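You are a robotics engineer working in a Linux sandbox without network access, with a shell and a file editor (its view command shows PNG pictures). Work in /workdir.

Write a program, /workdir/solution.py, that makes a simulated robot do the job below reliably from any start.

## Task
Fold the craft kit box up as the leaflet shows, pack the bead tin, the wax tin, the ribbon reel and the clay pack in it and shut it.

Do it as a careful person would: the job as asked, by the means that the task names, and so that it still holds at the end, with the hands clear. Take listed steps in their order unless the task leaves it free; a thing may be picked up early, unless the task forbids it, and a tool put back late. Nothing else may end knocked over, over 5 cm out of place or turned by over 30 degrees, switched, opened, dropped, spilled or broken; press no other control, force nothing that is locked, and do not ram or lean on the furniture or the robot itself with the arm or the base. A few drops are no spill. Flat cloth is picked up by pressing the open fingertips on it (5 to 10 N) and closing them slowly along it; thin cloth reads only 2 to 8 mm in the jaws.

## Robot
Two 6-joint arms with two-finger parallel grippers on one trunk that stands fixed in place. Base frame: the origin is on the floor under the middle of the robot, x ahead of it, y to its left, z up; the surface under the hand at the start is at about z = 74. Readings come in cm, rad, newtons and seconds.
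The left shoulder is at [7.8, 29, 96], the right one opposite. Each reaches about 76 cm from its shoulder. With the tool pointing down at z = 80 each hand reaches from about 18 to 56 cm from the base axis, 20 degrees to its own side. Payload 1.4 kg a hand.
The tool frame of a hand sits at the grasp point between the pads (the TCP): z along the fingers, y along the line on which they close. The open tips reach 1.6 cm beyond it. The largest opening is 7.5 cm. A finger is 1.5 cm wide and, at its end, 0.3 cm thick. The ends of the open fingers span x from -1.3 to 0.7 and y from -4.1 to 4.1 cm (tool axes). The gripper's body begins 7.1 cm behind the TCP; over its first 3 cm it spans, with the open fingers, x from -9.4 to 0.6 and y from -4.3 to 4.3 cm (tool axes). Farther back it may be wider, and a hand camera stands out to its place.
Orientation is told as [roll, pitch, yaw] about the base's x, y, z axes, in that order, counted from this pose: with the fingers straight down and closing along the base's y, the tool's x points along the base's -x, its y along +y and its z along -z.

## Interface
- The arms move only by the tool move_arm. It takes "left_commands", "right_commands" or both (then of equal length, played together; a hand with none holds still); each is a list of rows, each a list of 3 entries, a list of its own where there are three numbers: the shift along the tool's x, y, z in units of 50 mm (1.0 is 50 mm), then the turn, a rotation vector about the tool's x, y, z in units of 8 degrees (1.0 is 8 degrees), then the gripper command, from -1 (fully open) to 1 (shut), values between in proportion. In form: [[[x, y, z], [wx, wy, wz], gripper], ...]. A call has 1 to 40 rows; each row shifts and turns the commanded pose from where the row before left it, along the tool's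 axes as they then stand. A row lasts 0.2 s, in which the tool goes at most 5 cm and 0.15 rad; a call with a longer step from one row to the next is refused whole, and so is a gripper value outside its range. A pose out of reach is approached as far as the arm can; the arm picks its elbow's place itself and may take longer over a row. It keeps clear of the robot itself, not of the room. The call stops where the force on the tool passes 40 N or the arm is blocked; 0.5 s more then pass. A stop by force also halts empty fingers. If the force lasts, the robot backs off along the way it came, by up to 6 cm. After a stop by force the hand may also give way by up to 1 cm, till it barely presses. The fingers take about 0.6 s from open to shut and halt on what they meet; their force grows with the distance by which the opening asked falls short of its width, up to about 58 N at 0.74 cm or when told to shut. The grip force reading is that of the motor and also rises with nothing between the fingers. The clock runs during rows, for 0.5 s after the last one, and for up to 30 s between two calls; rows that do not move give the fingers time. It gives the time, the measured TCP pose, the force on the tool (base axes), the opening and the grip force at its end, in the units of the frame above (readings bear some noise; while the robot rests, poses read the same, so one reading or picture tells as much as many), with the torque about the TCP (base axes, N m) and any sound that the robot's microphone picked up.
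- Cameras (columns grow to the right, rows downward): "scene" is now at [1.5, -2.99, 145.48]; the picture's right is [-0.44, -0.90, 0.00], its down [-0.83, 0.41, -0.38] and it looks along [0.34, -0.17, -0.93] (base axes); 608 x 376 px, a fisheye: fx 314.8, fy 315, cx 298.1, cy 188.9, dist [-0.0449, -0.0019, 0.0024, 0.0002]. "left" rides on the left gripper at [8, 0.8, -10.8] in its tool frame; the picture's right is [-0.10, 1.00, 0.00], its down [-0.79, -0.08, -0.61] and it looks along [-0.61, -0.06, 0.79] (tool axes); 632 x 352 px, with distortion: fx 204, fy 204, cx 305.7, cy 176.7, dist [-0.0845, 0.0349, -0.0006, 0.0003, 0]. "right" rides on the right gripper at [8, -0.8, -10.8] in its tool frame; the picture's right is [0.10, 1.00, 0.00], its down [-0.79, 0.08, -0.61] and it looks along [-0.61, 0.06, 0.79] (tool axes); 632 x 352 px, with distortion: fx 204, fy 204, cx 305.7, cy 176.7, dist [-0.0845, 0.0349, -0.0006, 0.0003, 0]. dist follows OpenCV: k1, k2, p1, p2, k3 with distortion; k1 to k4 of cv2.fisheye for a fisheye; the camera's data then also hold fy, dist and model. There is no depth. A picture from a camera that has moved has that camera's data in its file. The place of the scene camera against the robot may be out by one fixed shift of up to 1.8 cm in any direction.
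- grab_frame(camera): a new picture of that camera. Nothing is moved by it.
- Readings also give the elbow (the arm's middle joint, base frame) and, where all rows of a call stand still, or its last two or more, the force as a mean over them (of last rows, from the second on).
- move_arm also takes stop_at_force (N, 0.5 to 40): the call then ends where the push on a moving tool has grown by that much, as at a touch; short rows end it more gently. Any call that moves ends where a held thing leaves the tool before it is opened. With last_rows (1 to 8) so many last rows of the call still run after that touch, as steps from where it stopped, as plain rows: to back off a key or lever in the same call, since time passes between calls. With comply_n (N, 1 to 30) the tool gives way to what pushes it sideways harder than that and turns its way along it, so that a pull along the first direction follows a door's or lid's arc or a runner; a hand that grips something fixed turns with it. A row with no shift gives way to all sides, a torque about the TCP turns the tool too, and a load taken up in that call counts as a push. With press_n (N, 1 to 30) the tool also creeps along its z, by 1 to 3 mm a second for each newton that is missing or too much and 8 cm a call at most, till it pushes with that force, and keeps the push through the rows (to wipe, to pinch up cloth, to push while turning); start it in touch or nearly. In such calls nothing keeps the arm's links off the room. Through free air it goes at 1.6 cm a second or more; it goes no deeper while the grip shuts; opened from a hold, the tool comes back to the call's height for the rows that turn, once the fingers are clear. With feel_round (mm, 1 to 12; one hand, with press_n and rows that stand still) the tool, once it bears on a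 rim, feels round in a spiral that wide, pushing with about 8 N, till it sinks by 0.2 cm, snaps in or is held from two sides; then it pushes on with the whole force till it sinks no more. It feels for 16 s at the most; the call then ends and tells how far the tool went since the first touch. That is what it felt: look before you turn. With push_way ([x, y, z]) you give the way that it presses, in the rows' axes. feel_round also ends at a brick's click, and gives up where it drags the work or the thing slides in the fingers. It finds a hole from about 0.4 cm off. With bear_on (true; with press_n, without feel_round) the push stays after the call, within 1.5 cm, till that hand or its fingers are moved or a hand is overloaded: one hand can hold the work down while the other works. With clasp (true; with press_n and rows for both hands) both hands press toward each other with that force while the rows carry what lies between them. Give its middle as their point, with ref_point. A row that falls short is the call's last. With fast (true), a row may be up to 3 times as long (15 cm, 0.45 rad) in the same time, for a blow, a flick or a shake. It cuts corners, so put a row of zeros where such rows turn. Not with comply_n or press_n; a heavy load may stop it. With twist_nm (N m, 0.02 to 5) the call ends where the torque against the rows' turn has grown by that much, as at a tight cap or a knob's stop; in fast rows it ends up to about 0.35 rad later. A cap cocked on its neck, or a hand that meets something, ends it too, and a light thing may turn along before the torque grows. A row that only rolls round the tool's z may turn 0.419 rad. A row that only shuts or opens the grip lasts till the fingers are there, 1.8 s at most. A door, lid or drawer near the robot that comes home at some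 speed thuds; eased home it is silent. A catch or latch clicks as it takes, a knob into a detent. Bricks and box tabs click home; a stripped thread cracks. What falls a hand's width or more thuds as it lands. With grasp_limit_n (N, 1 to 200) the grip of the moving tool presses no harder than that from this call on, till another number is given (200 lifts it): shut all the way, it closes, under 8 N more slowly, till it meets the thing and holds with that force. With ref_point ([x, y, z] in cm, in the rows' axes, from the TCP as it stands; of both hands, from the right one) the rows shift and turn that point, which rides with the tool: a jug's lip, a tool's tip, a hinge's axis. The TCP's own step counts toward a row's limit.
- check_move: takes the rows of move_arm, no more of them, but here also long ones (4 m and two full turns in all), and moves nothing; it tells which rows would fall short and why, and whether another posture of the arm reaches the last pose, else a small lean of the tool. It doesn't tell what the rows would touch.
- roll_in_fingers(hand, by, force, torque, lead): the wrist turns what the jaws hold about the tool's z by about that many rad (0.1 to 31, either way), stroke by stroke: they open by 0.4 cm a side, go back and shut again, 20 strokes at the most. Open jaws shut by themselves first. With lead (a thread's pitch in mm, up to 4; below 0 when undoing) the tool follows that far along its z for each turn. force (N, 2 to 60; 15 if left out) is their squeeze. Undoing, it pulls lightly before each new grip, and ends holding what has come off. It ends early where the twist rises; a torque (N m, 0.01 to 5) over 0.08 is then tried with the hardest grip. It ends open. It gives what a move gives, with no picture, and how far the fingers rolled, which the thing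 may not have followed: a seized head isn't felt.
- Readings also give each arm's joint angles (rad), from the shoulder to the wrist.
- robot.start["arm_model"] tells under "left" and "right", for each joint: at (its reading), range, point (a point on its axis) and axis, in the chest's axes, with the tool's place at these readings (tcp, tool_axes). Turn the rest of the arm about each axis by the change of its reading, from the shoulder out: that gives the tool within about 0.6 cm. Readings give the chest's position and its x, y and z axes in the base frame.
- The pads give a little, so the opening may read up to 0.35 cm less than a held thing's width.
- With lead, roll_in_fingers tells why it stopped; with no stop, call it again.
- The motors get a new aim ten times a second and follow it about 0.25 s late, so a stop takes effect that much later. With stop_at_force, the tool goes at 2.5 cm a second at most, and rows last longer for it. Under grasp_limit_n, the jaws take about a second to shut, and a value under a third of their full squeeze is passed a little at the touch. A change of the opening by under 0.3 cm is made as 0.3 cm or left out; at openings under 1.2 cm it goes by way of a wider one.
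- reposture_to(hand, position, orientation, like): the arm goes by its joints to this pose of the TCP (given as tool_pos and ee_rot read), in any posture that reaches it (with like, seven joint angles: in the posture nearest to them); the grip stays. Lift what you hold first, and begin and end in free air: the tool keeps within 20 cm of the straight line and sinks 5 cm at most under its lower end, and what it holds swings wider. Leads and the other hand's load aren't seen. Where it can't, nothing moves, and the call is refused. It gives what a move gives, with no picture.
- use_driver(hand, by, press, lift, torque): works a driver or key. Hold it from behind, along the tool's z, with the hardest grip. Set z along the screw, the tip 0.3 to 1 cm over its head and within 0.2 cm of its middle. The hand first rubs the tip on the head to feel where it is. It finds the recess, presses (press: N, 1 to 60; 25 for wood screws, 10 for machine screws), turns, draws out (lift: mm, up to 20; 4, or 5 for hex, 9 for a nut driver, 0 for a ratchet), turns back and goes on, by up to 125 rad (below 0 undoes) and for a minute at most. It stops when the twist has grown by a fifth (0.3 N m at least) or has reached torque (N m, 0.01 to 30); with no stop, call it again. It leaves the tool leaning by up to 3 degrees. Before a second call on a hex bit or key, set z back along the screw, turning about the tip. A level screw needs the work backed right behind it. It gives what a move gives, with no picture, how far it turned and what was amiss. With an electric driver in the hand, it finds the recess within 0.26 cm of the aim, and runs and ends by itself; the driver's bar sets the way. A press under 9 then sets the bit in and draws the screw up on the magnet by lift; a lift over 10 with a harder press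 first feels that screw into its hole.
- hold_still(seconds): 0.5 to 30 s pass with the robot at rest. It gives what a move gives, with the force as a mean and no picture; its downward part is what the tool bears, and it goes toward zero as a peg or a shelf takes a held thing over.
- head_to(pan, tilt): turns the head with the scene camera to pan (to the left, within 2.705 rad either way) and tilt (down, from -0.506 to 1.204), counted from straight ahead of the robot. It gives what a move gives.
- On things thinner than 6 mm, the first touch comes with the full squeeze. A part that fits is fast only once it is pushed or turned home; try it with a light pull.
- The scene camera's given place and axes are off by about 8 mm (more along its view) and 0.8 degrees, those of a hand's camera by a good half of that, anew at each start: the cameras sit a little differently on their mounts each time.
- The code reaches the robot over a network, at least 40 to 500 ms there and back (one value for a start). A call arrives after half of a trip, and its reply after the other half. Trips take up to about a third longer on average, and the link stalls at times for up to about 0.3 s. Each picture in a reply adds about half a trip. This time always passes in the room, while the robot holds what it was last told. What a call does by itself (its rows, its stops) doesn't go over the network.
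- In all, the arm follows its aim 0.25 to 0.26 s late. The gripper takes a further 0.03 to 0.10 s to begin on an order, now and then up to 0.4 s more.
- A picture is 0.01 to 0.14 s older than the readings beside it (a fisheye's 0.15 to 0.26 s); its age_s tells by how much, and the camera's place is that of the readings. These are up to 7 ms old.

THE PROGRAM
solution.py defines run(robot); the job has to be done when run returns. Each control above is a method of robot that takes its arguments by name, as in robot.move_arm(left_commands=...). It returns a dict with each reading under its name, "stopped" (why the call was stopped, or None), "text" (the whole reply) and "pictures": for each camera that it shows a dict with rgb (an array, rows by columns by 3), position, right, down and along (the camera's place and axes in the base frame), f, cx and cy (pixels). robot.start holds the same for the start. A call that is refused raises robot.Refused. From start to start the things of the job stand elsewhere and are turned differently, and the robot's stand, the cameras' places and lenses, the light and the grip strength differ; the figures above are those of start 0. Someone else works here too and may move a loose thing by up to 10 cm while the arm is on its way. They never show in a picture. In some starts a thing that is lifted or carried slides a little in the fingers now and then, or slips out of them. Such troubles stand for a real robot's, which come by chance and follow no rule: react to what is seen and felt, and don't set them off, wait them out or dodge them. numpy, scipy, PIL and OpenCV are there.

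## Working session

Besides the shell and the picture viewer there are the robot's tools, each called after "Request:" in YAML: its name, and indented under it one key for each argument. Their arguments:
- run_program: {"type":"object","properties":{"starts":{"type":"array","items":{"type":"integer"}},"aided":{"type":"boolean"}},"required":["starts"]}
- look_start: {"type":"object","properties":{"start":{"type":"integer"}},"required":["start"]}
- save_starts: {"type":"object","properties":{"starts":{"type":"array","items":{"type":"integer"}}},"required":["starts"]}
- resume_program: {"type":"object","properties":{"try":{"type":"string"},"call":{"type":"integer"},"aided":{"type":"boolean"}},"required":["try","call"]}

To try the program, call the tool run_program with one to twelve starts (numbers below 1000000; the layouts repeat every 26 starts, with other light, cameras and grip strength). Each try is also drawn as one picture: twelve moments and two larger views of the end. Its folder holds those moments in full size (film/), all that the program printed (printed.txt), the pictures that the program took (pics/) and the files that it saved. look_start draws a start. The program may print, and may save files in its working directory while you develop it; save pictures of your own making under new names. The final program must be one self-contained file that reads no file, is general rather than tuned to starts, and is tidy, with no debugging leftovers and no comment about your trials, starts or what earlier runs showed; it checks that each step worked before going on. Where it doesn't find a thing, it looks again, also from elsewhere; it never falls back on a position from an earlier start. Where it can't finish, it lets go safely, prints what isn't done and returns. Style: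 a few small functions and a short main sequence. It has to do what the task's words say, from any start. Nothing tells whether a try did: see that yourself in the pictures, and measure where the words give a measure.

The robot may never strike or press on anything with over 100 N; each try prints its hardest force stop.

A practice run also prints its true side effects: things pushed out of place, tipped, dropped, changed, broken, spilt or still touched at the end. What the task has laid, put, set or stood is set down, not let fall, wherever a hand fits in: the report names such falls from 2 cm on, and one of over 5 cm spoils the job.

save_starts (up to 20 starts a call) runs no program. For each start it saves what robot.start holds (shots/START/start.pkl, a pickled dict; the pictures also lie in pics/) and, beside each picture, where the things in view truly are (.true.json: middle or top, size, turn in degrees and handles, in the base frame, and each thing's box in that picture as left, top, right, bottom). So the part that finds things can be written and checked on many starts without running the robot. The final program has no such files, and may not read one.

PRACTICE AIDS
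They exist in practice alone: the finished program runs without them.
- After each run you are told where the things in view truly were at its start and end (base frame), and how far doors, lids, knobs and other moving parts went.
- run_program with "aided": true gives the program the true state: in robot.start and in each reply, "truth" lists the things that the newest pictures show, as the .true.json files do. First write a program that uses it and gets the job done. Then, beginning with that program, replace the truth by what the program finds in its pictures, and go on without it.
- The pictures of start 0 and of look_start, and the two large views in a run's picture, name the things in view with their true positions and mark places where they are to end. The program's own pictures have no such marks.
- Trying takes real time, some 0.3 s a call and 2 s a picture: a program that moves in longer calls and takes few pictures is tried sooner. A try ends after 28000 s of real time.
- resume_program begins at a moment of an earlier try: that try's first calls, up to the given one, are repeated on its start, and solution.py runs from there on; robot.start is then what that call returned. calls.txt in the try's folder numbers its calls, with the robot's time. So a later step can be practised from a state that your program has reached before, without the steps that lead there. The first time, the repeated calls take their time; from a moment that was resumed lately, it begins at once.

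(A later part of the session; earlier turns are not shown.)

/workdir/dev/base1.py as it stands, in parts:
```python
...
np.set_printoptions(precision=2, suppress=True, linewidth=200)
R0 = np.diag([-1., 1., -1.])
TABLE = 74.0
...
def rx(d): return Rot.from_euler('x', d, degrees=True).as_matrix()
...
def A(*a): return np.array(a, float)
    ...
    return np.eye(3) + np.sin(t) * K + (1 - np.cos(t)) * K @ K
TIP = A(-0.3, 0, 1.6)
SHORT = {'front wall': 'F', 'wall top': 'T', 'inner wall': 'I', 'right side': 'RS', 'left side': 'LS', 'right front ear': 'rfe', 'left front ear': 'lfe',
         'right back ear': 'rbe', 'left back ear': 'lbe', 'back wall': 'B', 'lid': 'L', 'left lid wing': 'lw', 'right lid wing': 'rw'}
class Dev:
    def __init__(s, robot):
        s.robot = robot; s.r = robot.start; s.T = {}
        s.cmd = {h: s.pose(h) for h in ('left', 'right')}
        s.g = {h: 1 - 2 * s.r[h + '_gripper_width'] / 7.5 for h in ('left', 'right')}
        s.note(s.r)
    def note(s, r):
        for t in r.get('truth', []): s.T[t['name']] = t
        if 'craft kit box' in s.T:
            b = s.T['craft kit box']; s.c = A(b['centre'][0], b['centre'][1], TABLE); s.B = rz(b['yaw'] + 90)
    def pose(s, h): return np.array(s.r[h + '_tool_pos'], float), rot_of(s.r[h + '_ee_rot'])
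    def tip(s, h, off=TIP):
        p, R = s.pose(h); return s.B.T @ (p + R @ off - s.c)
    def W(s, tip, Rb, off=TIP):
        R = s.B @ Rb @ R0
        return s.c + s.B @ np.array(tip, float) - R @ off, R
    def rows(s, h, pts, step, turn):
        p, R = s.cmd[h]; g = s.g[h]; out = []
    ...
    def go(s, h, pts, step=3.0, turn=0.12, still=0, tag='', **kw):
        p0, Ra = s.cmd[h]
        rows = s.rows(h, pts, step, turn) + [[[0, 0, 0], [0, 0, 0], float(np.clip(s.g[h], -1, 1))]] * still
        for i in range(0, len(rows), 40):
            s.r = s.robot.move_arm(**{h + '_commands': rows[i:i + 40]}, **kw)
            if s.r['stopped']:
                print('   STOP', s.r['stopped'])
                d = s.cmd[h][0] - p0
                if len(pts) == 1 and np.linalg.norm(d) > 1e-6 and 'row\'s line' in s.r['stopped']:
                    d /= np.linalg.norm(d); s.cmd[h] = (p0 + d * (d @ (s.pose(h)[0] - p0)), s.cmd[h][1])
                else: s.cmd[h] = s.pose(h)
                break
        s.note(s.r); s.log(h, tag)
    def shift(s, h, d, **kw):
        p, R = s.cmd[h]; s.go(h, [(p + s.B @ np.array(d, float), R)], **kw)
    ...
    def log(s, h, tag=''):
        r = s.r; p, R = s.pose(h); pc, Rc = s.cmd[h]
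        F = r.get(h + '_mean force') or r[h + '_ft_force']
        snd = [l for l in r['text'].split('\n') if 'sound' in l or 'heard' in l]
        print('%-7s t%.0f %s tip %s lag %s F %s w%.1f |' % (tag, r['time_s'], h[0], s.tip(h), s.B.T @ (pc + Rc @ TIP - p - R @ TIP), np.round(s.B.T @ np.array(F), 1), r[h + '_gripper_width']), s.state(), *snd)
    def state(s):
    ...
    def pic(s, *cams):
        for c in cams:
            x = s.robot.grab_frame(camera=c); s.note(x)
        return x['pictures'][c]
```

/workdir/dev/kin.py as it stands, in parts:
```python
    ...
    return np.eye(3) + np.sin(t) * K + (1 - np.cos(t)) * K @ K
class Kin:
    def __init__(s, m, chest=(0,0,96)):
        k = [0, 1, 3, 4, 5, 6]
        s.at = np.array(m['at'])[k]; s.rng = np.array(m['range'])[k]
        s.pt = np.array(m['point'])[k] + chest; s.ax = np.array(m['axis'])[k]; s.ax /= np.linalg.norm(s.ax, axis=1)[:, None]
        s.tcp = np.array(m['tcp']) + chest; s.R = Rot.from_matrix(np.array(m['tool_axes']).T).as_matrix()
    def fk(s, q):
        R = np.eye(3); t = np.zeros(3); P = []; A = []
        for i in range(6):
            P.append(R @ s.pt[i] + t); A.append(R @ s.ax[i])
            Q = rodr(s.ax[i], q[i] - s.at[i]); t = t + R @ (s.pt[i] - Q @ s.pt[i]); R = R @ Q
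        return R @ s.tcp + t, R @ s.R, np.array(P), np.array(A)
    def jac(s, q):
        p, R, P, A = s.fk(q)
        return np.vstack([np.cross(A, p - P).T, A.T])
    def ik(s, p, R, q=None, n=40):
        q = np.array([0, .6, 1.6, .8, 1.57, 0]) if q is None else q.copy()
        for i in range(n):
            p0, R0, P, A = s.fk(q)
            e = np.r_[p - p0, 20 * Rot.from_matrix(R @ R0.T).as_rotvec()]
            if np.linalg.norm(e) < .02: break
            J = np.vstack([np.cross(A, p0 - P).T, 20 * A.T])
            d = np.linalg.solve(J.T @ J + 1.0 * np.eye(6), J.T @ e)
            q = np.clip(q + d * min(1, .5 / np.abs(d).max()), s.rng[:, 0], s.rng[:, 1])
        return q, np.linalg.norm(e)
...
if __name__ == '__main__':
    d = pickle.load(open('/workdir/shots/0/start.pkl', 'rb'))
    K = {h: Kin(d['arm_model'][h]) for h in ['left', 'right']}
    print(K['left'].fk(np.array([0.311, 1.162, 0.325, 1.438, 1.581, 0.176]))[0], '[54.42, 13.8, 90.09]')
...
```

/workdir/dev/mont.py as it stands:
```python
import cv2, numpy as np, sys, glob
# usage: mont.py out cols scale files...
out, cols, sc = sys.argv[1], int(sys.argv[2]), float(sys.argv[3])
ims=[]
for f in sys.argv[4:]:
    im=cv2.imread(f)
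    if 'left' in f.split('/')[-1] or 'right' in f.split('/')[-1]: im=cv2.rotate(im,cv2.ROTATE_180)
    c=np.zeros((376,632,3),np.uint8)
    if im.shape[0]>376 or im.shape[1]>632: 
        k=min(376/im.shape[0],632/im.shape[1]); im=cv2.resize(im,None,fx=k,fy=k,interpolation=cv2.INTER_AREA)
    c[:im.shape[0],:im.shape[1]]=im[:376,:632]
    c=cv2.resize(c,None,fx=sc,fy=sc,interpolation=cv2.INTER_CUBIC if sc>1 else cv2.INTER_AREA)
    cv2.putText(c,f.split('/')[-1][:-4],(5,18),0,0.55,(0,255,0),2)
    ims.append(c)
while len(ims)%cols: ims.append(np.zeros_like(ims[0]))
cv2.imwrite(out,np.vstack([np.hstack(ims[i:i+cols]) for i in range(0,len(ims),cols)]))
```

View /workdir/tmp/a.png

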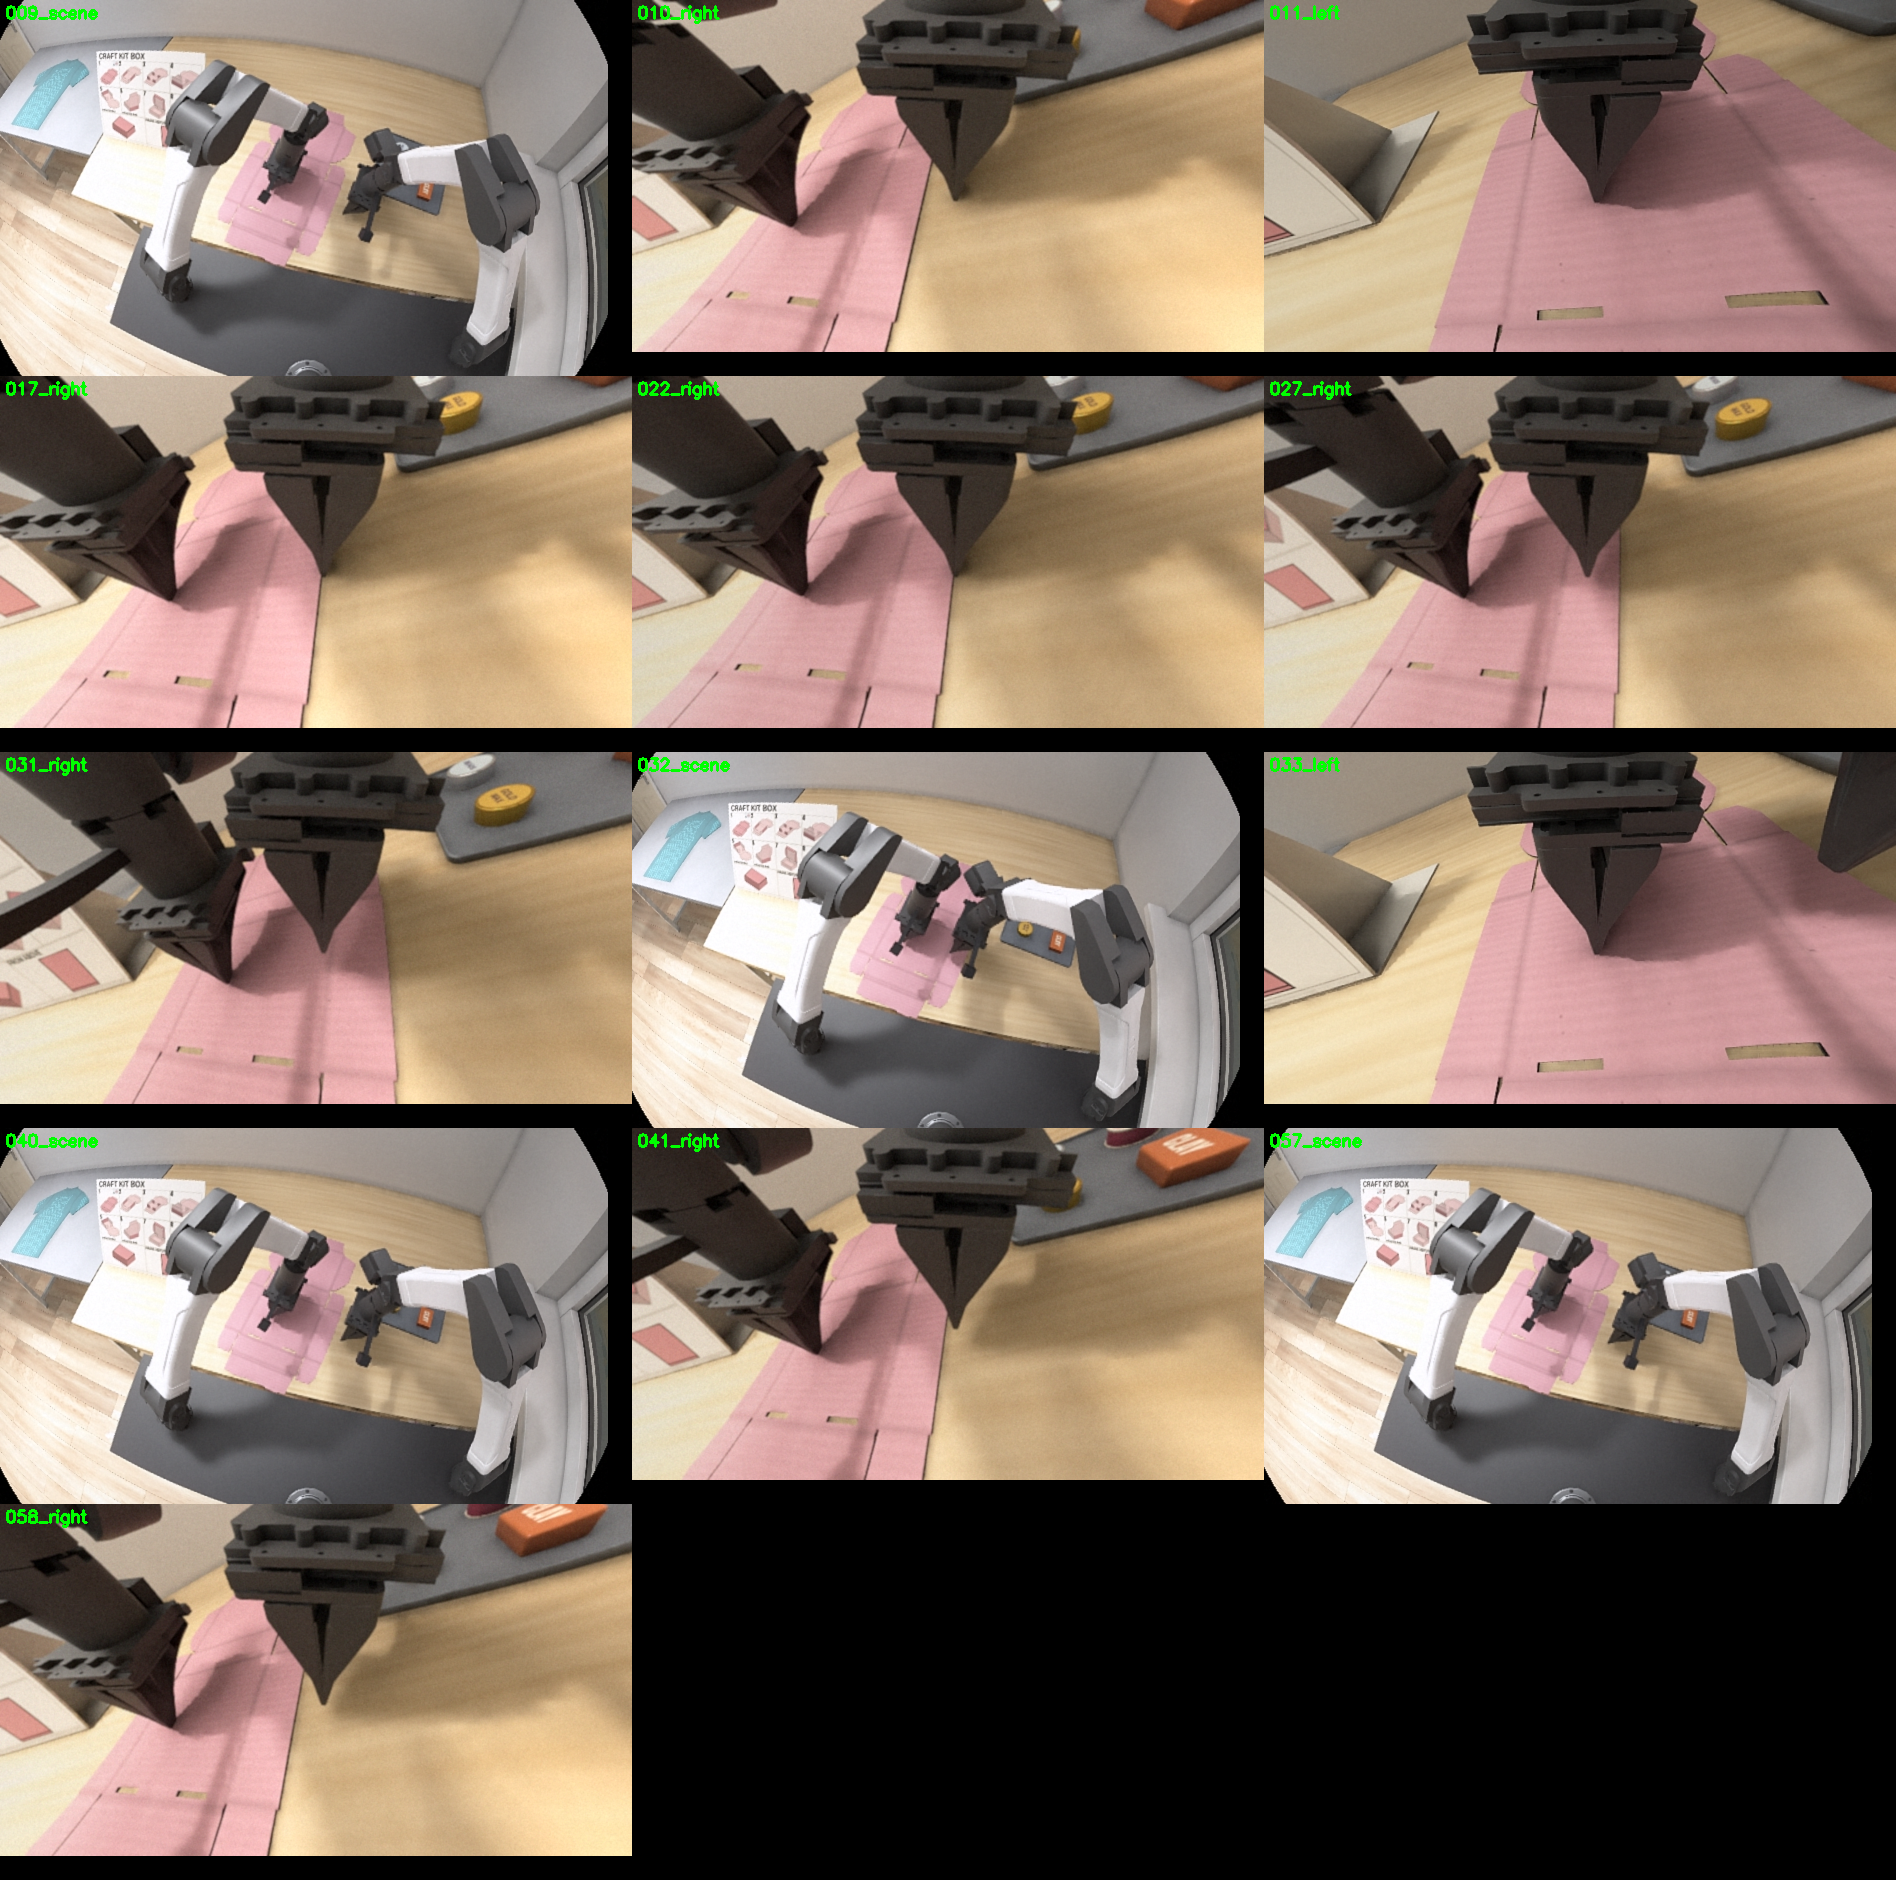

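```bash
cd /workdir/dev; python3 - <<'EOF'
s=open('base1.py').read()
kin=open('kin.py').read()
kin=kin[kin.index('class Kin'):kin.index('R0 = np.diag')]
s=s.replace("TIP = A(", kin+"KP = A(80, 80, 80, 10, 10, 10)\nLOG = open('log.txt', 'w')\ndef say(*a): print(*a, file=LOG, flush=True)\nTIP = A(")
s=s.replace("print('   STOP'","say('   STOP'").replace("print('%-7s","say('%-7s")
s=s.replace("        s.note(s.r)\n    def note","""        s.note(s.r)
        s.K = {h: Kin(MODEL[h]) for h in ('left', 'right')}
    def q(s, h): return np.array(s.r[h + '_joint angles'])[[0, 1, 3, 4, 5, 6]]
    def WF(s, h, tip, Rb, F, off=TIP):
        p, R = s.W(tip, Rb, off)
        q, e = s.K[h].ik(p, R, s.q(h))
        if e > .1: say('   IK short', e, q)
        _, _, P, Ax = s.K[h].fk(q)
        tau = np.cross(Ax, (p + R @ off - P) / 100) @ (s.B @ np.array(F, float))
        p1, R1, _, _ = s.K[h].fk(q + tau / KP)
        return p1, R1
    def note""")
import pickle
m=pickle.load(open('/workdir/shots/0/start.pkl','rb'))['arm_model']
s=s.replace("class Dev:", "MODEL = "+repr(m)+"\nclass Dev:")
open('base1.py','w').write(s)
EOF
cat > e5.py <<'EOF'
def run(robot):
    D = Dev(robot)
    robot.head_to(pan=0.25, tilt=1.1)
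    L, R = 'left', 'right'
    HL = rx(-15)
    D.go(L, [D.W([0, 3, 8], HL) + (1,)])
    D.go(L, [D.W([0, 3, 1], HL), D.WF(L, [0, 3, .3], HL, [0, 0, -16])], step=1.5, tag='hold', still=2)
    for tilt, w, Fh in [(0, 0, 5), (15, 3, 5), (35, 3, 5), (50, 3, 5), (50, 0, 5)]:
        say('--- tilt', tilt, 'w', w, 'Fh', Fh)
        OR = rx(tilt); off = A(-.3, -w / 2, 1.6)
        D.go(R, [D.W([-3, -16, 6], OR, off) + (1 - 2 * w / 7.5,)])
        D.go(R, [D.W([-3, -15.5, 1.5], OR, off), D.WF(R, [-3, -15.5, 0], OR, [0, 0, -3], off)], step=1, still=2, tag='table')
        D.go(R, [D.WF(R, [-3, -13.45, 0], OR, [0, 2, -2], off), D.WF(R, [-3, -13.45, 0], OR, [0, Fh + 1.5, -2], off)], step=.4, still=2, tag='push')
        D.pic('right')
        for up in [0, 1, 2, 3, 4]:
            D.go(R, [D.WF(R, [-3, -13.45, 0], OR, [0, Fh + 1.5, up], off)], step=.3, still=2, tag='up%d' % up)
            if D.T['craft kit box right side']['now'] > 8 or D.tip(R, off)[1] > -12.3: break
        D.pic('right')
        D.go(R, [D.W([-3, -17, 2], OR, off)], step=2, still=2, tag='back')
        if D.T['craft kit box right side']['now'] > 3:
            D.go(R, [D.W([-3, -17, 8], rx(15), off), D.W([-3, -12, 8], rx(15), off), D.W([-3, -12.5, -.5], rx(15), off), D.W([-3, -14, 6], rx(15), off)], step=2, tag='flat')
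EOF
cat base1.py e5.py > ../solution.py
cat > /workdir/dev/last.sh <<'EOF'
#!/bin/bash
# prints log of the newest run and builds tmp/a.png ; args: cols scale
cd /workdir; d=$(ls -d runs/* | tail -1); echo $d; cut -c1-220 $d/log.txt; tail -5 $d/printed.txt
f=$(ls $d/pics/*.png | grep -v 000_); [ -n "$f" ] && python3 dev/mont.py tmp/a.png ${1:-4} ${2:-0.7} $f; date
EOF
chmod +x last.sh
```

```text
(no output)
```

Request:
run_program:
  starts: [0]
  aided: true

```text
start 0: the program ran to its end; ended at 103 s after 56 calls; force stops 0; side effects: kit box is still touched; picture: runs/007_start0/film.png
truly, at the start (base frame, cm): craft kit box middle [37.7, 16.8, 74.1], turned -98.0 degrees; bead tin middle [58.1, -12.1, 75.3], turned 171.0 degrees; craft kit box inside top [37.9, 16.8, 74.3], turned -98.0 degrees; wax tin middle [48.6, -10.6, 75.3], turned 171.0 degrees; ribbon reel middle [56.5, -21.6, 75.3], turned 171.0 degrees; clay pack middle [47.0, -20.1, 75.3], turned 171.0 degrees; craft kit box front wall middle [27.7, 18.3, 74.1], turned to -0.0 degrees (shut 90.0, open 0.0); craft kit box wall top middle [25.0, 18.6, 74.1], turned to -0.0 degrees (shut 90.0, open 0.0); craft kit box right front ear middle [26.0, 7.3, 74.1], turned to -0.0 degrees (shut 90.0, open 0.0); craft kit box inner wall middle [22.3, 19.0, 74.1], turned to -0.0 degrees (shut 90.0, open 0.0); craft kit box right side middle [36.2, 5.9, 74.1], turned to 0.0 degrees (shut 90.0, open 0.0); supplies tray middle [52.6, -16.1, 74.5], turned 171.0 degrees; craft kit box left front ear middle [29.1, 29.2, 74.1], turned to -0.0 degrees (shut 90.0, open 0.0); craft kit box left side middle [39.3, 27.8, 74.1], turned to 0.0 degrees (shut 90.0, open 0.0); craft kit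 box back wall middle [47.7, 15.4, 74.1], turned to -0.0 degrees (shut 90.0, open 0.0); craft kit box right back ear middle [46.1, 4.5, 74.1], turned to 0.0 degrees (shut 90.0, open 0.0)
truly, at the end (base frame, cm): craft kit box middle [37.7, 17.0, 74.1], turned -98.0 degrees; bead tin middle [58.1, -12.1, 75.3], turned 171.0 degrees; craft kit box inside top [37.9, 17.0, 74.3], turned -98.0 degrees; wax tin middle [48.6, -10.6, 75.3], turned 171.0 degrees; ribbon reel middle [56.5, -21.6, 75.3], turned 171.0 degrees; clay pack middle [47.0, -20.1, 75.3], turned 171.0 degrees; craft kit box left side middle [39.3, 28.0, 74.1], turned to 0.0 degrees (shut 90.0, open 0.0); craft kit box right side middle [36.2, 6.1, 74.2], turned to 0.8 degrees (shut 90.0, open 0.0); craft kit box right front ear middle [26.0, 7.5, 74.2], turned to 0.0 degrees (shut 90.0, open 0.0); craft kit box front wall middle [27.7, 18.4, 74.1], turned to -0.0 degrees (shut 90.0, open 0.0); craft kit box back wall middle [47.7, 15.6, 74.1], turned to 0.0 degrees (shut 90.0, open 0.0); craft kit box left front ear middle [29.2, 29.4, 74.2], turned to -0.0 degrees (shut 90.0, open 0.0); craft kit box wall top middle [25.0, 18.8, 74.2], turned to -0.0 degrees (shut 90.0, open 0.0); craft kit box left back ear middle [49.2, 26.5, 74.1], turned to 0.0 degrees (shut 90.0, open 0.0); craft kit box right back ear middle [46.1, 4.7, 74.2], turned to 0.0 degrees (shut 90.0, open 0.0); craft kit box inner wall middle [22.4, 19.2, 74.2], turned to -0.0 degrees (shut 90.0, open 0.0)
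truly, parts that move: craft kit box front wall turns from 90 (shut) to 0 (open) degrees: -0 at the start, -0 to -0 on the way, -0 at the end; craft kit box wall top turns from 90 (shut) to 0 (open) degrees: -0 at the start, -0 to -0 on the way, -0 at the end; craft kit box right front ear turns from 90 (shut) to 0 (open) degrees: -0 at the start, -0 to -0 on the way, 0 at the end; craft kit box inner wall turns from 90 (shut) to 0 (open) degrees: -0 at the start, -0 to -0 on the way, -0 at the end; craft kit box right side turns from 90 (shut) to 0 (open) degrees: 0 at the start, 0 to 2.6 on the way, 0.8 at the end; craft kit box left front ear turns from 90 (shut) to 0 (open) degrees: -0 at the start, -0 to -0 on the way, -0 at the end; craft kit box left side turns from 90 (shut) to 0 (open) degrees: 0 at the start, 0 to 0 on the way, 0 at the end; craft kit box back wall turns from 90 (shut) to 0 (open) degrees: -0 at the start, -0 to -0 on the way, 0 at the end
```

```bash
/workdir/dev/last.sh
```

```text
runs/007_start0
        t4 l tip [-0.85  3.3   8.03] lag [ 0.85 -0.3  -0.03] F [-1.6 -0.9 -0.1] w0.0 | box 37.7 16.8 74.1 y-8 t0 
hold    t6 l tip [-0.29  3.45 -0.02] lag [-0.83  1.02 -2.61] F [-0.1 -0.2 12.5] w0.0 | box 37.7 16.8 74.1 y-8 t0 
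--- tilt 0 w 0 Fh 5
        t9 r tip [ -3.56 -16.59   6.42] lag [ 0.56  0.59 -0.42] F [-2.7 -1.1  0.1] w0.0 | box 37.7 16.8 74.1 y-8 t0 
table   t12 r tip [ -2.81 -15.53   0.24] lag [-0.3  -0.43 -1.  ] F [0.1 0.1 0.7] w0.0 | box 37.7 16.8 74.1 y-8 t0 
push    t16 r tip [ -2.58 -12.93   0.32] lag [0.48 4.17 0.54] F [-1.2 -7.3  1.1] w0.0 | box 37.7 16.9 74.1 y-8 t0 
up0     t19 r tip [ -2.57 -12.86   0.45] lag [0.5  4.5  1.04] F [-0.8 -7.   0.3] w0.0 | box 37.7 16.9 74.1 y-8 t0 RS1
up1     t20 r tip [ -2.58 -12.84   0.47] lag [0.54 4.63 1.33] F [-0.6 -7.2  0.1] w0.0 | box 37.7 16.9 74.1 y-8 t0 RS1
up2     t22 r tip [ -2.58 -12.82   0.59] lag [0.56 4.75 1.52] F [-1.2 -7.4 -0.9] w0.0 | box 37.7 16.9 74.1 y-8 t0 RS2
up3     t24 r tip [ -2.57 -12.8    0.62] lag [0.57 4.86 1.8 ] F [ 0.1 -5.7 -0.6] w0.0 | box 37.7 16.9 74.1 y-8 t0 RS2
up4     t25 r tip [ -2.57 -12.79   0.64] lag [0.59 4.99 2.1 ] F [-0.7 -6.5 -0.9] w0.0 | box 37.7 16.9 74.1 y-8 t0 RS3
back    t28 r tip [ -3.32 -16.93   1.22] lag [ 0.32 -0.07  0.78] F [ 0.7  1.6 -0.6] w0.0 | box 37.7 16.9 74.1 y-8 t0 RS1
--- tilt 15 w 3 Fh 5
        t29 r tip [ -3.03 -15.     5.77] lag [0.03 0.45 0.62] F [ 0.4  1.1 -0.2] w3.0 | box 37.7 16.9 74.1 y-8 t0 RS1
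table   t32 r tip [ -3.03 -14.42   0.59] lag [-0.23 -0.4  -1.07] F [ 0.3 -0.3  3.4] w3.0 | box 37.7 16.9 74.1 y-8 t0 RS1
push    t37 r tip [ -2.65 -11.22   0.88] lag [0.5  3.37 1.17] F [-0.6 -4.7  0.5] w3.0 | box 37.7 16.9 74.1 y-8 t0 
up0     t39 r tip [ -2.63 -11.18   0.92] lag [0.62 3.82 1.87] F [-0.6 -5.3  0. ] w3.0 | box 37.7 16.9 74.1 y-8 t0 
up1     t40 r tip [ -2.6  -11.16   0.92] lag [0.65 4.03 2.21] F [-0.1 -5.  -0.3] w3.0 | box 37.7 16.9 74.1 y-8 t0 
up2     t42 r tip [ -2.61 -11.14   0.93] lag [0.72 4.25 2.57] F [-0.9 -6.  -0.8] w3.0 | box 37.7 16.9 74.1 y-8 t0 
up3     t44 r tip [ -2.6  -11.12   0.96] lag [0.77 4.46 2.91] F [-0.3 -5.7 -0.7] w3.0 | box 37.7 16.9 74.1 y-8 t0 RS0
up4     t45 r tip [ -2.59 -11.1    0.99] lag [0.82 4.67 3.25] F [-0.6 -6.7 -0.8] w3.0 | box 37.7 16.9 74.1 y-8 t0 RS1
back    t48 r tip [ -3.43 -15.36   1.56] lag [ 0.43 -0.19  0.83] F [ 0.7  1.1 -1.1] w3.0 | box 37.7 16.9 74.1 y-8 t0 RS1
--- tilt 35 w 3 Fh 5
        t49 r tip [ -3.25 -15.36   5.74] lag [0.25 0.59 1.12] F [ 1.   0.3 -0.5] w3.0 | box 37.7 16.9 74.1 y-8 t0 RS1
table   t52 r tip [ -3.17 -14.7    1.25] lag [-0.26 -0.59 -1.54] F [ 0.1 -2.   5.4] w3.0 | box 37.7 16.9 74.1 y-8 t0 RS1
push    t57 r tip [ -2.86 -11.55   1.68] lag [0.51 2.04 1.01] F [-0.9 -4.2  0.4] w3.0 | box 37.7 16.9 74.1 y-8 t0 RS1
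up0     t59 r tip [ -2.82 -11.51   1.72] lag [0.68 2.62 1.91] F [-1.1 -5.7  0.7] w3.0 | box 37.7 16.9 74.1 y-8 t0 RS1
up1     t61 r tip [ -2.8  -11.49   1.78] lag [0.76 2.92 2.3 ] F [-0.9 -6.3 -0. ] w3.0 | box 37.7 16.9 74.1 y-8 t0 RS1
up2     t62 r tip [-1.9  -9.26  3.67] lag [-0.02  0.89  0.89] F [-0.2 -0.7 -0.2] w3.0 | box 37.7 17.0 74.1 y-8 t0 
back    t64 r tip [ -3.18 -15.49   2.31] lag [ 0.18 -0.28  0.55] F [ 0.6  1.1 -0.7] w3.0 | box 37.7 17.0 74.1 y-8 t0 
--- tilt 50 w 3 Fh 5
        t66 r tip [ -3.13 -15.41   5.96] lag [0.13 0.38 1.19] F [ 0.6  0.9 -0.9] w3.0 | box 37.7 17.0 74.1 y-8 t0 
table   t69 r tip [ -3.15 -14.91   1.64] lag [-0.3  -0.55 -1.82] F [-0.2 -5.   8.7] w3.0 | box 37.7 17.0 74.1 y-8 t0 
push    t73 r tip [ -3.09 -11.98   2.03] lag [0.51 1.19 0.5 ] F [-0.5 -3.5  1.4] w3.0 | box 37.7 17.0 74.1 y-8 t0 
up0     t75 r tip [ -3.07 -11.94   2.09] lag [0.7  1.73 1.48] F [-0.8 -4.9  0.6] w3.0 | box 37.7 17.0 74.1 y-8 t0 
up1     t77 r tip [ -3.02 -11.91   2.09] lag [0.76 1.97 1.99] F [-0.9 -5.4  0.6] w3.0 | box 37.7 17.0 74.1 y-8 t0 
up2     t78 r tip [ -3.02 -11.88   2.11] lag [0.85 2.21 2.49] F [-1.  -6.   0.3] w3.0 | box 37.7 17.0 74.1 y-8 t0 
up3     t80 r tip [ -3.03 -11.88   2.17] lag [0.95 2.48 2.96] F [-0.7 -6.4  0.4] w3.0 | box 37.7 17.0 74.1 y-8 t0 
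up4     t81 r tip [ -3.03 -11.87   2.25] lag [1.04 2.71 3.41] F [-1. -7. -0.] w3.0 | box 37.7 17.0 74.1 y-8 t0 RS1
back    t84 r tip [ -3.04 -15.87   2.48] lag [ 0.04 -0.17  0.67] F [ 0.6  0.4 -1.1] w3.0 | box 37.7 17.0 74.1 y-8 t0 
--- tilt 50 w 0 Fh 5
        t85 r tip [ -3.   -15.84   5.84] lag [ 0.   -0.16  0.16] F [ 0.5 -0.  -0.5] w0.0 | box 37.7 17.0 74.1 y-8 t0 
table   t88 r tip [ -3.72 -16.27   0.38] lag [ 0.27 -0.17 -1.71] F [-1.1 -6.3  8.9] w0.0 | box 37.7 17.0 74.1 y-8 t0 
push    t92 r tip [ -3.21 -13.13   0.63] lag [0.64 1.25 0.56] F [-0.8 -3.2  1. ] w0.0 | box 37.7 17.0 74.1 y-8 t0 
up0     t94 r tip [ -3.17 -13.08   0.68] lag [0.83 1.79 1.53] F [-0.5 -4.9  1.1] w0.0 | box 37.7 17.0 74.1 y-8 t0 
up1     t96 r tip [ -3.13 -13.07   0.73] lag [0.9  2.06 1.99] F [-1.2 -5.5  0.7] w0.0 | box 37.7 17.0 74.1 y-8 t0 
up2     t98 r tip [ -3.12 -13.01   0.78] lag [0.99 2.29 2.46] F [-1.2 -5.8  0.4] w0.0 | box 37.7 17.0 74.1 y-8 t0 
up3     t99 r tip [ -3.12 -12.99   0.82] lag [1.07 2.53 2.94] F [-0.7 -6.5 -0.1] w0.0 | box 37.7 17.0 74.1 y-8 t0 
up4     t101 r tip [ -2.12 -11.03   3.02] lag [0.16 0.84 1.26] F [ 0.  -1.4  0.1] w0.0 | box 37.7 17.0 74.1 y-8 t0 RS1
back    t103 r tip [ -3.39 -16.8    1.38] lag [ 0.39 -0.2   0.62] F [ 0.6  0.6 -1.2] w0.0 | box 37.7 17.0 74.1 y-8 t0 RS1
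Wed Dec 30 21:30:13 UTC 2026
```

```bash
cd /workdir/dev; cat > e6.py <<'EOF'
def run(robot):
    D = Dev(robot)
    robot.head_to(pan=0.25, tilt=1.1)
    L, R = 'left', 'right'
    HL = rx(-20)
    D.go(L, [D.W([0, 5, 8], HL) + (1,)])
    D.go(L, [D.W([0, 5, 1], HL), D.WF(L, [0, 5, .3], HL, [0, 0, -16])], step=1.5, tag='hold', still=2)
    OR = rx(5); u = -1
    D.go(R, [D.W([u, -16, 6], OR) + (1,)])
    D.go(R, [D.W([u, -15.5, 1.5], OR), D.WF(R, [u, -15.5, 0], OR, [0, 0, -3])], step=1, still=2, tag='table')
    D.go(R, [D.WF(R, [u, -13.45, 0], OR, [0, 2, -2]), D.WF(R, [u, -13.45, 0], OR, [0, 6.5, -2])], step=.4, still=2, tag='push')
    for a in [0, 5, 10, 15, 20, 30, 40, 50, 60]:
        t = np.radians(a); rad = 4.8; f = 6.5 if a < 30 else 4
        D.go(R, [D.WF(R, [u, -8.65 - rad * np.cos(t), .3 + rad * np.sin(t)], rx(5 + a / 4), [0, f * np.cos(t), 2 - f * np.sin(t)])], step=.3, still=2, tag='arc%d' % a)
        if a in (20, 60): D.pic('right')
    OR = rx(25)
    D.go(R, [D.W([u, -16, 3], OR)], step=1, still=2, tag='back')
    for i in range(2):
        D.r = robot.hold_still(seconds=4); D.note(D.r); D.log(R, 'wait')
    D.pic('scene', 'right')
    for v in [-9, -8, -7, -6, -5, -4]:
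        D.go(R, [D.W([u, -12, 2.5], OR), D.W([u, v, 2.5], OR)], step=1, still=4, tag='in')
        if v in (-8, -5): D.pic('right')
        D.go(R, [D.W([u, -14, 3], OR)], step=1, still=3, tag='out')
    for i in range(3):
        D.r = robot.hold_still(seconds=10); D.note(D.r); D.log(R, 'wait')
    D.pic('scene', 'right')
EOF
cat base1.py e6.py > ../solution.py
```

```text
(no output)
```

Request:
run_program:
  starts: [0]
  aided: true

```text
start 0: the program ran to its end; ended at 118 s after 41 calls; force stops 0; side effects: kit box is still touched; picture: runs/008_start0/film.png
truly, at the start (base frame, cm): craft kit box middle [37.7, 16.8, 74.1], turned -98.0 degrees; bead tin middle [58.1, -12.1, 75.3], turned 171.0 degrees; craft kit box inside top [37.9, 16.8, 74.3], turned -98.0 degrees; wax tin middle [48.6, -10.6, 75.3], turned 171.0 degrees; ribbon reel middle [56.5, -21.6, 75.3], turned 171.0 degrees; clay pack middle [47.0, -20.1, 75.3], turned 171.0 degrees; craft kit box front wall middle [27.7, 18.3, 74.1], turned to -0.0 degrees (shut 90.0, open 0.0); craft kit box wall top middle [25.0, 18.6, 74.1], turned to -0.0 degrees (shut 90.0, open 0.0); craft kit box right front ear middle [26.0, 7.3, 74.1], turned to -0.0 degrees (shut 90.0, open 0.0); craft kit box inner wall middle [22.3, 19.0, 74.1], turned to -0.0 degrees (shut 90.0, open 0.0); craft kit box right side middle [36.2, 5.9, 74.1], turned to 0.0 degrees (shut 90.0, open 0.0); supplies tray middle [52.6, -16.1, 74.5], turned 171.0 degrees; craft kit box left front ear middle [29.1, 29.2, 74.1], turned to -0.0 degrees (shut 90.0, open 0.0); craft kit box left side middle [39.3, 27.8, 74.1], turned to 0.0 degrees (shut 90.0, open 0.0); craft kit box back wall middle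 [47.7, 15.4, 74.1], turned to -0.0 degrees (shut 90.0, open 0.0); craft kit box right back ear middle [46.1, 4.5, 74.1], turned to 0.0 degrees (shut 90.0, open 0.0)
truly, at the end (base frame, cm): craft kit box middle [37.7, 16.9, 74.1], turned -98.0 degrees; bead tin middle [58.1, -12.1, 75.3], turned 171.0 degrees; craft kit box inside top [37.9, 16.8, 74.3], turned -98.0 degrees; wax tin middle [48.6, -10.6, 75.3], turned 171.0 degrees; ribbon reel middle [56.5, -21.6, 75.3], turned 171.0 degrees; clay pack middle [47.0, -20.1, 75.3], turned 171.0 degrees; craft kit box left side middle [39.3, 27.8, 74.1], turned to 0.0 degrees (shut 90.0, open 0.0); craft kit box right side middle [36.2, 5.9, 74.2], turned to 0.1 degrees (shut 90.0, open 0.0); craft kit box right front ear middle [26.0, 7.3, 74.2], turned to 0.0 degrees (shut 90.0, open 0.0); craft kit box left front ear middle [29.1, 29.2, 74.2], turned to -0.0 degrees (shut 90.0, open 0.0); craft kit box front wall middle [27.7, 18.3, 74.2], turned to -0.0 degrees (shut 90.0, open 0.0); craft kit box left back ear middle [49.2, 26.4, 74.1], turned to 0.0 degrees (shut 90.0, open 0.0); craft kit box back wall middle [47.7, 15.4, 74.1], turned to 0.0 degrees (shut 90.0, open 0.0); craft kit box right back ear middle [46.1, 4.5, 74.2], turned to 0.0 degrees (shut 90.0, open 0.0); craft kit box wall top middle [25.0, 18.6, 74.2], turned to -0.0 degrees (shut 90.0, open 0.0); craft kit box inner wall middle [22.3, 19.0, 74.2], turned to -0.0 degrees (shut 90.0, open 0.0)
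truly, parts that move: craft kit box front wall turns from 90 (shut) to 0 (open) degrees: -0 at the start, -0 to -0 on the way, -0 at the end; craft kit box wall top turns from 90 (shut) to 0 (open) degrees: -0 at the start, -0 to -0 on the way, -0 at the end; craft kit box right front ear turns from 90 (shut) to 0 (open) degrees: -0 at the start, -0 to -0 on the way, 0 at the end; craft kit box inner wall turns from 90 (shut) to 0 (open) degrees: -0 at the start, -0 to -0 on the way, -0 at the end; craft kit box right side turns from 90 (shut) to 0 (open) degrees: 0 at the start, 0 to 0.1 on the way, 0.1 at the end; craft kit box left front ear turns from 90 (shut) to 0 (open) degrees: -0 at the start, -0 to -0 on the way, -0 at the end; craft kit box left side turns from 90 (shut) to 0 (open) degrees: 0 at the start, 0 to 0 on the way, 0 at the end; craft kit box back wall turns from 90 (shut) to 0 (open) degrees: -0 at the start, -0 to -0 on the way, 0 at the end
```

```bash
/workdir/dev/last.sh
```

```text
runs/008_start0
        t4 l tip [-0.82  5.24  7.94] lag [ 0.82 -0.24  0.06] F [-1.9 -1.2 -0.1] w0.0 | box 37.7 16.8 74.1 y-8 t0 
hold    t7 l tip [-0.05  5.48 -0.06] lag [-0.85  1.21 -2.76] F [-0.1 -0.1 12.4] w0.0 | box 37.7 16.8 74.1 y-8 t0 
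        t9 r tip [ -1.17 -16.64   6.22] lag [ 0.17  0.64 -0.22] F [-2.5 -1.1  0.4] w0.0 | box 37.7 16.8 74.1 y-8 t0 
table   t12 r tip [ -0.73 -15.7    0.25] lag [-0.47 -0.39 -1.06] F [0.  0.1 0.5] w0.0 | box 37.7 16.8 74.1 y-8 t0 
push    t17 r tip [ -0.58 -12.77   0.42] lag [0.42 3.83 0.66] F [-0.7 -6.1  1.1] w0.0 | box 37.7 16.8 74.1 y-8 t0 
arc0    t19 r tip [-0.14 -9.22  1.78] lag [0.18 0.92 0.94] F [-0.3 -0.  -0.2] w0.0 | box 37.7 16.9 74.1 y-8 t0 
arc5    t21 r tip [-0.01 -8.86  1.84] lag [0.   0.51 1.15] F [ 1.3  1.8 -0.6] w0.0 | box 37.7 16.9 74.1 y-8 t0 
arc10   t22 r tip [-0.27 -8.95  2.02] lag [0.23 0.44 1.23] F [ 1.3  1.6 -1. ] w0.0 | box 37.7 16.9 74.1 y-8 t0 
arc15   t24 r tip [-0.36 -9.07  2.23] lag [0.26 0.39 1.25] F [ 1.3  1.8 -0.5] w0.0 | box 37.7 16.9 74.1 y-8 t0 
arc20   t25 r tip [-0.43 -9.21  2.41] lag [0.27 0.36 1.27] F [ 1.5  1.6 -0.6] w0.0 | box 37.7 16.9 74.1 y-8 t0 
arc30   t28 r tip [ -0.59 -10.38   2.66] lag [0.09 0.   1.04] F [ 1.4  1.5 -0.4] w0.0 | box 37.7 16.9 74.1 y-8 t0 
arc40   t29 r tip [ -0.76 -10.75   2.95] lag [0.14 0.35 1.16] F [ 1.4  1.8 -0.6] w0.0 | box 37.7 16.9 74.1 y-8 t0 
arc50   t31 r tip [ -0.96 -10.66   3.27] lag [0.22 0.31 1.11] F [ 1.3  2.  -1. ] w0.0 | box 37.7 16.9 74.1 y-8 t0 
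arc60   t32 r tip [ -1.19 -10.65   3.41] lag [0.3  0.42 1.1 ] F [ 0.9  1.7 -0.4] w0.0 | box 37.7 16.9 74.1 y-8 t0 
back    t35 r tip [ -1.24 -16.25   1.91] lag [0.24 0.25 1.09] F [ 1.1  1.  -0.8] w0.0 | box 37.7 16.9 74.1 y-8 t0 
wait    t40 r tip [ -1.24 -16.26   1.94] lag [0.24 0.26 1.06] F [ 1.1  1.  -0.8] w0.0 | box 37.7 16.9 74.1 y-8 t0 
wait    t44 r tip [ -1.24 -16.27   1.96] lag [0.24 0.27 1.04] F [ 1.   1.1 -0.7] w0.0 | box 37.7 16.9 74.1 y-8 t0 
in      t48 r tip [-1.06 -9.07  3.15] lag [ 0.06  0.07 -0.65] F [-0.9 -1.3  0.3] w0.0 | box 37.7 16.9 74.1 y-8 t0 
out     t51 r tip [ -1.21 -14.31   2.01] lag [0.21 0.31 0.99] F [ 1.3  1.5 -0.9] w0.0 | box 37.7 16.9 74.1 y-8 t0 
in      t54 r tip [-0.89 -8.05  3.28] lag [-0.11  0.05 -0.78] F [-1.2 -1.4  0.6] w0.0 | box 37.7 16.9 74.1 y-8 t0 
out     t57 r tip [ -1.19 -14.34   1.93] lag [0.19 0.34 1.07] F [ 1.2  1.1 -0.8] w0.0 | box 37.7 16.9 74.1 y-8 t0 
in      t61 r tip [-0.93 -6.96  3.33] lag [-0.07 -0.04 -0.83] F [-1.1 -1.5  0.6] w0.0 | box 37.7 16.9 74.1 y-8 t0 
out     t64 r tip [ -1.22 -14.31   2.08] lag [0.22 0.31 0.92] F [ 1.1  1.3 -0.4] w0.0 | box 37.7 16.9 74.1 y-8 t0 
in      t67 r tip [-0.9  -6.12  3.39] lag [-0.1   0.12 -0.89] F [-1.2 -1.5  0.4] w0.0 | box 37.7 16.9 74.1 y-8 t0 
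out     t70 r tip [ -1.12 -14.44   2.16] lag [0.12 0.44 0.84] F [ 1.1  1.2 -0.9] w0.0 | box 37.7 16.9 74.1 y-8 t0 
in      t74 r tip [-1.01 -5.12  3.43] lag [ 0.01  0.12 -0.93] F [-1.2 -1.9  0.3] w0.0 | box 37.7 16.9 74.1 y-8 t0 
out     t78 r tip [ -1.23 -14.33   2.25] lag [0.23 0.33 0.75] F [ 0.9  1.5 -0.5] w0.0 | box 37.7 16.9 74.1 y-8 t0 
in      t82 r tip [-0.87 -3.98  3.68] lag [-0.13 -0.02 -1.18] F [-1.3 -1.9  0.3] w0.0 | box 37.7 16.9 74.1 y-8 t0 
out     t85 r tip [ -1.22 -14.32   2.27] lag [0.22 0.32 0.73] F [ 1.1  1.4 -0.6] w0.0 | box 37.7 16.9 74.1 y-8 t0 
wait    t96 r tip [ -1.22 -14.37   2.31] lag [0.22 0.37 0.69] F [ 0.9  1.3 -0.6] w0.0 | box 37.7 16.9 74.1 y-8 t0 
wait    t107 r tip [ -1.2  -14.39   2.33] lag [0.2  0.39 0.67] F [ 0.9  1.  -0.6] w0.0 | box 37.7 16.9 74.1 y-8 t0 
wait    t117 r tip [ -1.19 -14.41   2.38] lag [0.19 0.41 0.62] F [ 0.8  0.9 -0.5] w0.0 | box 37.7 16.9 74.1 y-8 t0 
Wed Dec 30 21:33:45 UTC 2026
```

```bash
cd /workdir/dev; cat > e7.py <<'EOF'
def run(robot):
    D = Dev(robot)
    robot.head_to(pan=0.25, tilt=1.1)
    L, R = 'left', 'right'
    RS = lambda: D.T['craft kit box right side']['now']
    HL = rx(-20)
    D.go(L, [D.W([0, 5, 8], HL) + (1,)])
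    D.go(L, [D.W([0, 5, 1], HL), D.WF(L, [0, 5, .3], HL, [0, 0, -16])], step=1.5, tag='hold', still=2)
    u = -1
    for tilt, w, Fh in [(12, 3, 6), (12, 0, 6), (25, 3, 6)]:
        say('--- tilt', tilt, 'w', w, 'Fh', Fh)
        OR = rx(tilt); off = A(-.3, -w / 2, 1.6)
        D.go(R, [D.W([u, -16, 6], OR, off) + (1 - 2 * w / 7.5,)])
        D.go(R, [D.W([u, -15.5, 1.5], OR, off), D.WF(R, [u, -15.5, 0], OR, [0, 0, -8], off)], step=1, still=2, tag='table')
        D.go(R, [D.WF(R, [u, -13.2, 0], OR, [0, 2, -6], off), D.WF(R, [u, -13.2, 0], OR, [0, Fh + 1.5, -4], off)], step=.4, still=2, tag='push')
        D.pic('right')
        for up in range(12):
            D.shift(R, [0, 0, .25], step=.1, tag='up%d' % up)
            if RS() > 15 or D.tip(R, off)[1] > -12: break
        D.pic('right')
        if RS() > 5: break
        D.go(R, [D.W([u, -17, 2], OR, off)], step=2, still=2, tag='back')
    for up in range(5):
        D.shift(R, [0, .1, .5], step=.2, tag='up%d' % up)
    D.pic('right')
    OR = rx(25)
    D.go(R, [D.W([u, -16, 2.5], OR) + (1,)], step=1, still=2, tag='back')
    D.r = robot.hold_still(seconds=4); D.note(D.r); D.log(R, 'wait')
    if RS() < 5: return
    D.go(R, [D.W([u, -15, .3], OR), D.W([u, -12.5, .3], OR), D.W([u, -11, 2.5], OR)], step=1, still=2, tag='under')
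    D.pic('scene', 'right')
    for v in [-9, -8, -7, -6, -5, -4]:
        D.go(R, [D.W([u, -12, 2], OR), D.W([u, v, 2], OR)], step=1, still=4, tag='in')
        if v in (-8, -5): D.pic('right')
        D.go(R, [D.W([u, -14, 3], OR)], step=1, still=3, tag='out')
    for i in range(3):
        D.r = robot.hold_still(seconds=10); D.note(D.r); D.log(R, 'wait')
    D.pic('scene', 'right')
EOF
cat base1.py e7.py > ../solution.py
```

```text
(no output)
```

Request:
run_program:
  starts: [0]
  aided: true

```text
start 0: the program ran to its end; ended at 111 s after 65 calls; force stops 0; side effects: kit box is still touched; picture: runs/009_start0/film.png
truly, at the start (base frame, cm): craft kit box middle [37.7, 16.8, 74.1], turned -98.0 degrees; bead tin middle [58.1, -12.1, 75.3], turned 171.0 degrees; craft kit box inside top [37.9, 16.8, 74.3], turned -98.0 degrees; wax tin middle [48.6, -10.6, 75.3], turned 171.0 degrees; ribbon reel middle [56.5, -21.6, 75.3], turned 171.0 degrees; clay pack middle [47.0, -20.1, 75.3], turned 171.0 degrees; craft kit box front wall middle [27.7, 18.3, 74.1], turned to -0.0 degrees (shut 90.0, open 0.0); craft kit box wall top middle [25.0, 18.6, 74.1], turned to -0.0 degrees (shut 90.0, open 0.0); craft kit box right front ear middle [26.0, 7.3, 74.1], turned to -0.0 degrees (shut 90.0, open 0.0); craft kit box inner wall middle [22.3, 19.0, 74.1], turned to -0.0 degrees (shut 90.0, open 0.0); craft kit box right side middle [36.2, 5.9, 74.1], turned to 0.0 degrees (shut 90.0, open 0.0); supplies tray middle [52.6, -16.1, 74.5], turned 171.0 degrees; craft kit box left front ear middle [29.1, 29.2, 74.1], turned to -0.0 degrees (shut 90.0, open 0.0); craft kit box left side middle [39.3, 27.8, 74.1], turned to 0.0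 degrees (shut 90.0, open 0.0); craft kit box back wall middle [47.7, 15.4, 74.1], turned to -0.0 degrees (shut 90.0, open 0.0); craft kit box right back ear middle [46.1, 4.5, 74.1], turned to 0.0 degrees (shut 90.0, open 0.0)
truly, at the end (base frame, cm): craft kit box middle [37.7, 17.0, 74.1], turned -98.0 degrees; craft kit box inside top [37.9, 17.0, 74.3], turned -98.0 degrees; wax tin middle [48.6, -10.6, 75.3], turned 171.0 degrees; ribbon reel middle [56.5, -21.6, 75.3], turned 171.0 degrees; clay pack middle [47.0, -20.1, 75.3], turned 171.0 degrees; craft kit box left side middle [39.3, 28.0, 74.2], turned to 0.0 degrees (shut 90.0, open 0.0); craft kit box right side middle [36.1, 6.1, 74.2], turned to 0.7 degrees (shut 90.0, open 0.0); craft kit box left front ear middle [29.1, 29.4, 74.2], turned to 0.0 degrees (shut 90.0, open 0.0); craft kit box right front ear middle [26.0, 7.5, 74.2], turned to 0.0 degrees (shut 90.0, open 0.0); craft kit box front wall middle [27.7, 18.5, 74.2], turned to 0.0 degrees (shut 90.0, open 0.0); craft kit box left back ear middle [49.2, 26.5, 74.2], turned to 0.0 degrees (shut 90.0, open 0.0); craft kit box back wall middle [47.7, 15.6, 74.1], turned to 0.0 degrees (shut 90.0, open 0.0); craft kit box right back ear middle [46.1, 4.7, 74.2], turned to 0.0 degrees (shut 90.0, open 0.0); craft kit box wall top middle [25.0, 18.8, 74.2], turned to -0.0 degrees (shut 90.0, open 0.0); craft kit box inner wall middle [22.4, 19.2, 74.2], turned to -0.0 degrees (shut 90.0, open 0.0); craft kit box left lid wing middle [58.9, 24.1, 74.1], turned to 0.0 degrees (shut 90.0, open 0.0)
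truly, parts that move: craft kit box front wall turns from 90 (shut) to 0 (open) degrees: -0 at the start, -0 to -0 on the way, 0 at the end; craft kit box wall top turns from 90 (shut) to 0 (open) degrees: -0 at the start, -0 to -0 on the way, -0 at the end; craft kit box right front ear turns from 90 (shut) to 0 (open) degrees: -0 at the start, -0 to -0 on the way, 0 at the end; craft kit box inner wall turns from 90 (shut) to 0 (open) degrees: -0 at the start, -0 to -0 on the way, -0 at the end; craft kit box right side turns from 90 (shut) to 0 (open) degrees: 0 at the start, 0 to 4.1 on the way, 0.7 at the end; craft kit box left front ear turns from 90 (shut) to 0 (open) degrees: -0 at the start, -0 to -0 on the way, 0 at the end; craft kit box left side turns from 90 (shut) to 0 (open) degrees: 0 at the start, 0 to 0 on the way, 0 at the end; craft kit box back wall turns from 90 (shut) to 0 (open) degrees: -0 at the start, -0 to -0 on the way, 0 at the end
```

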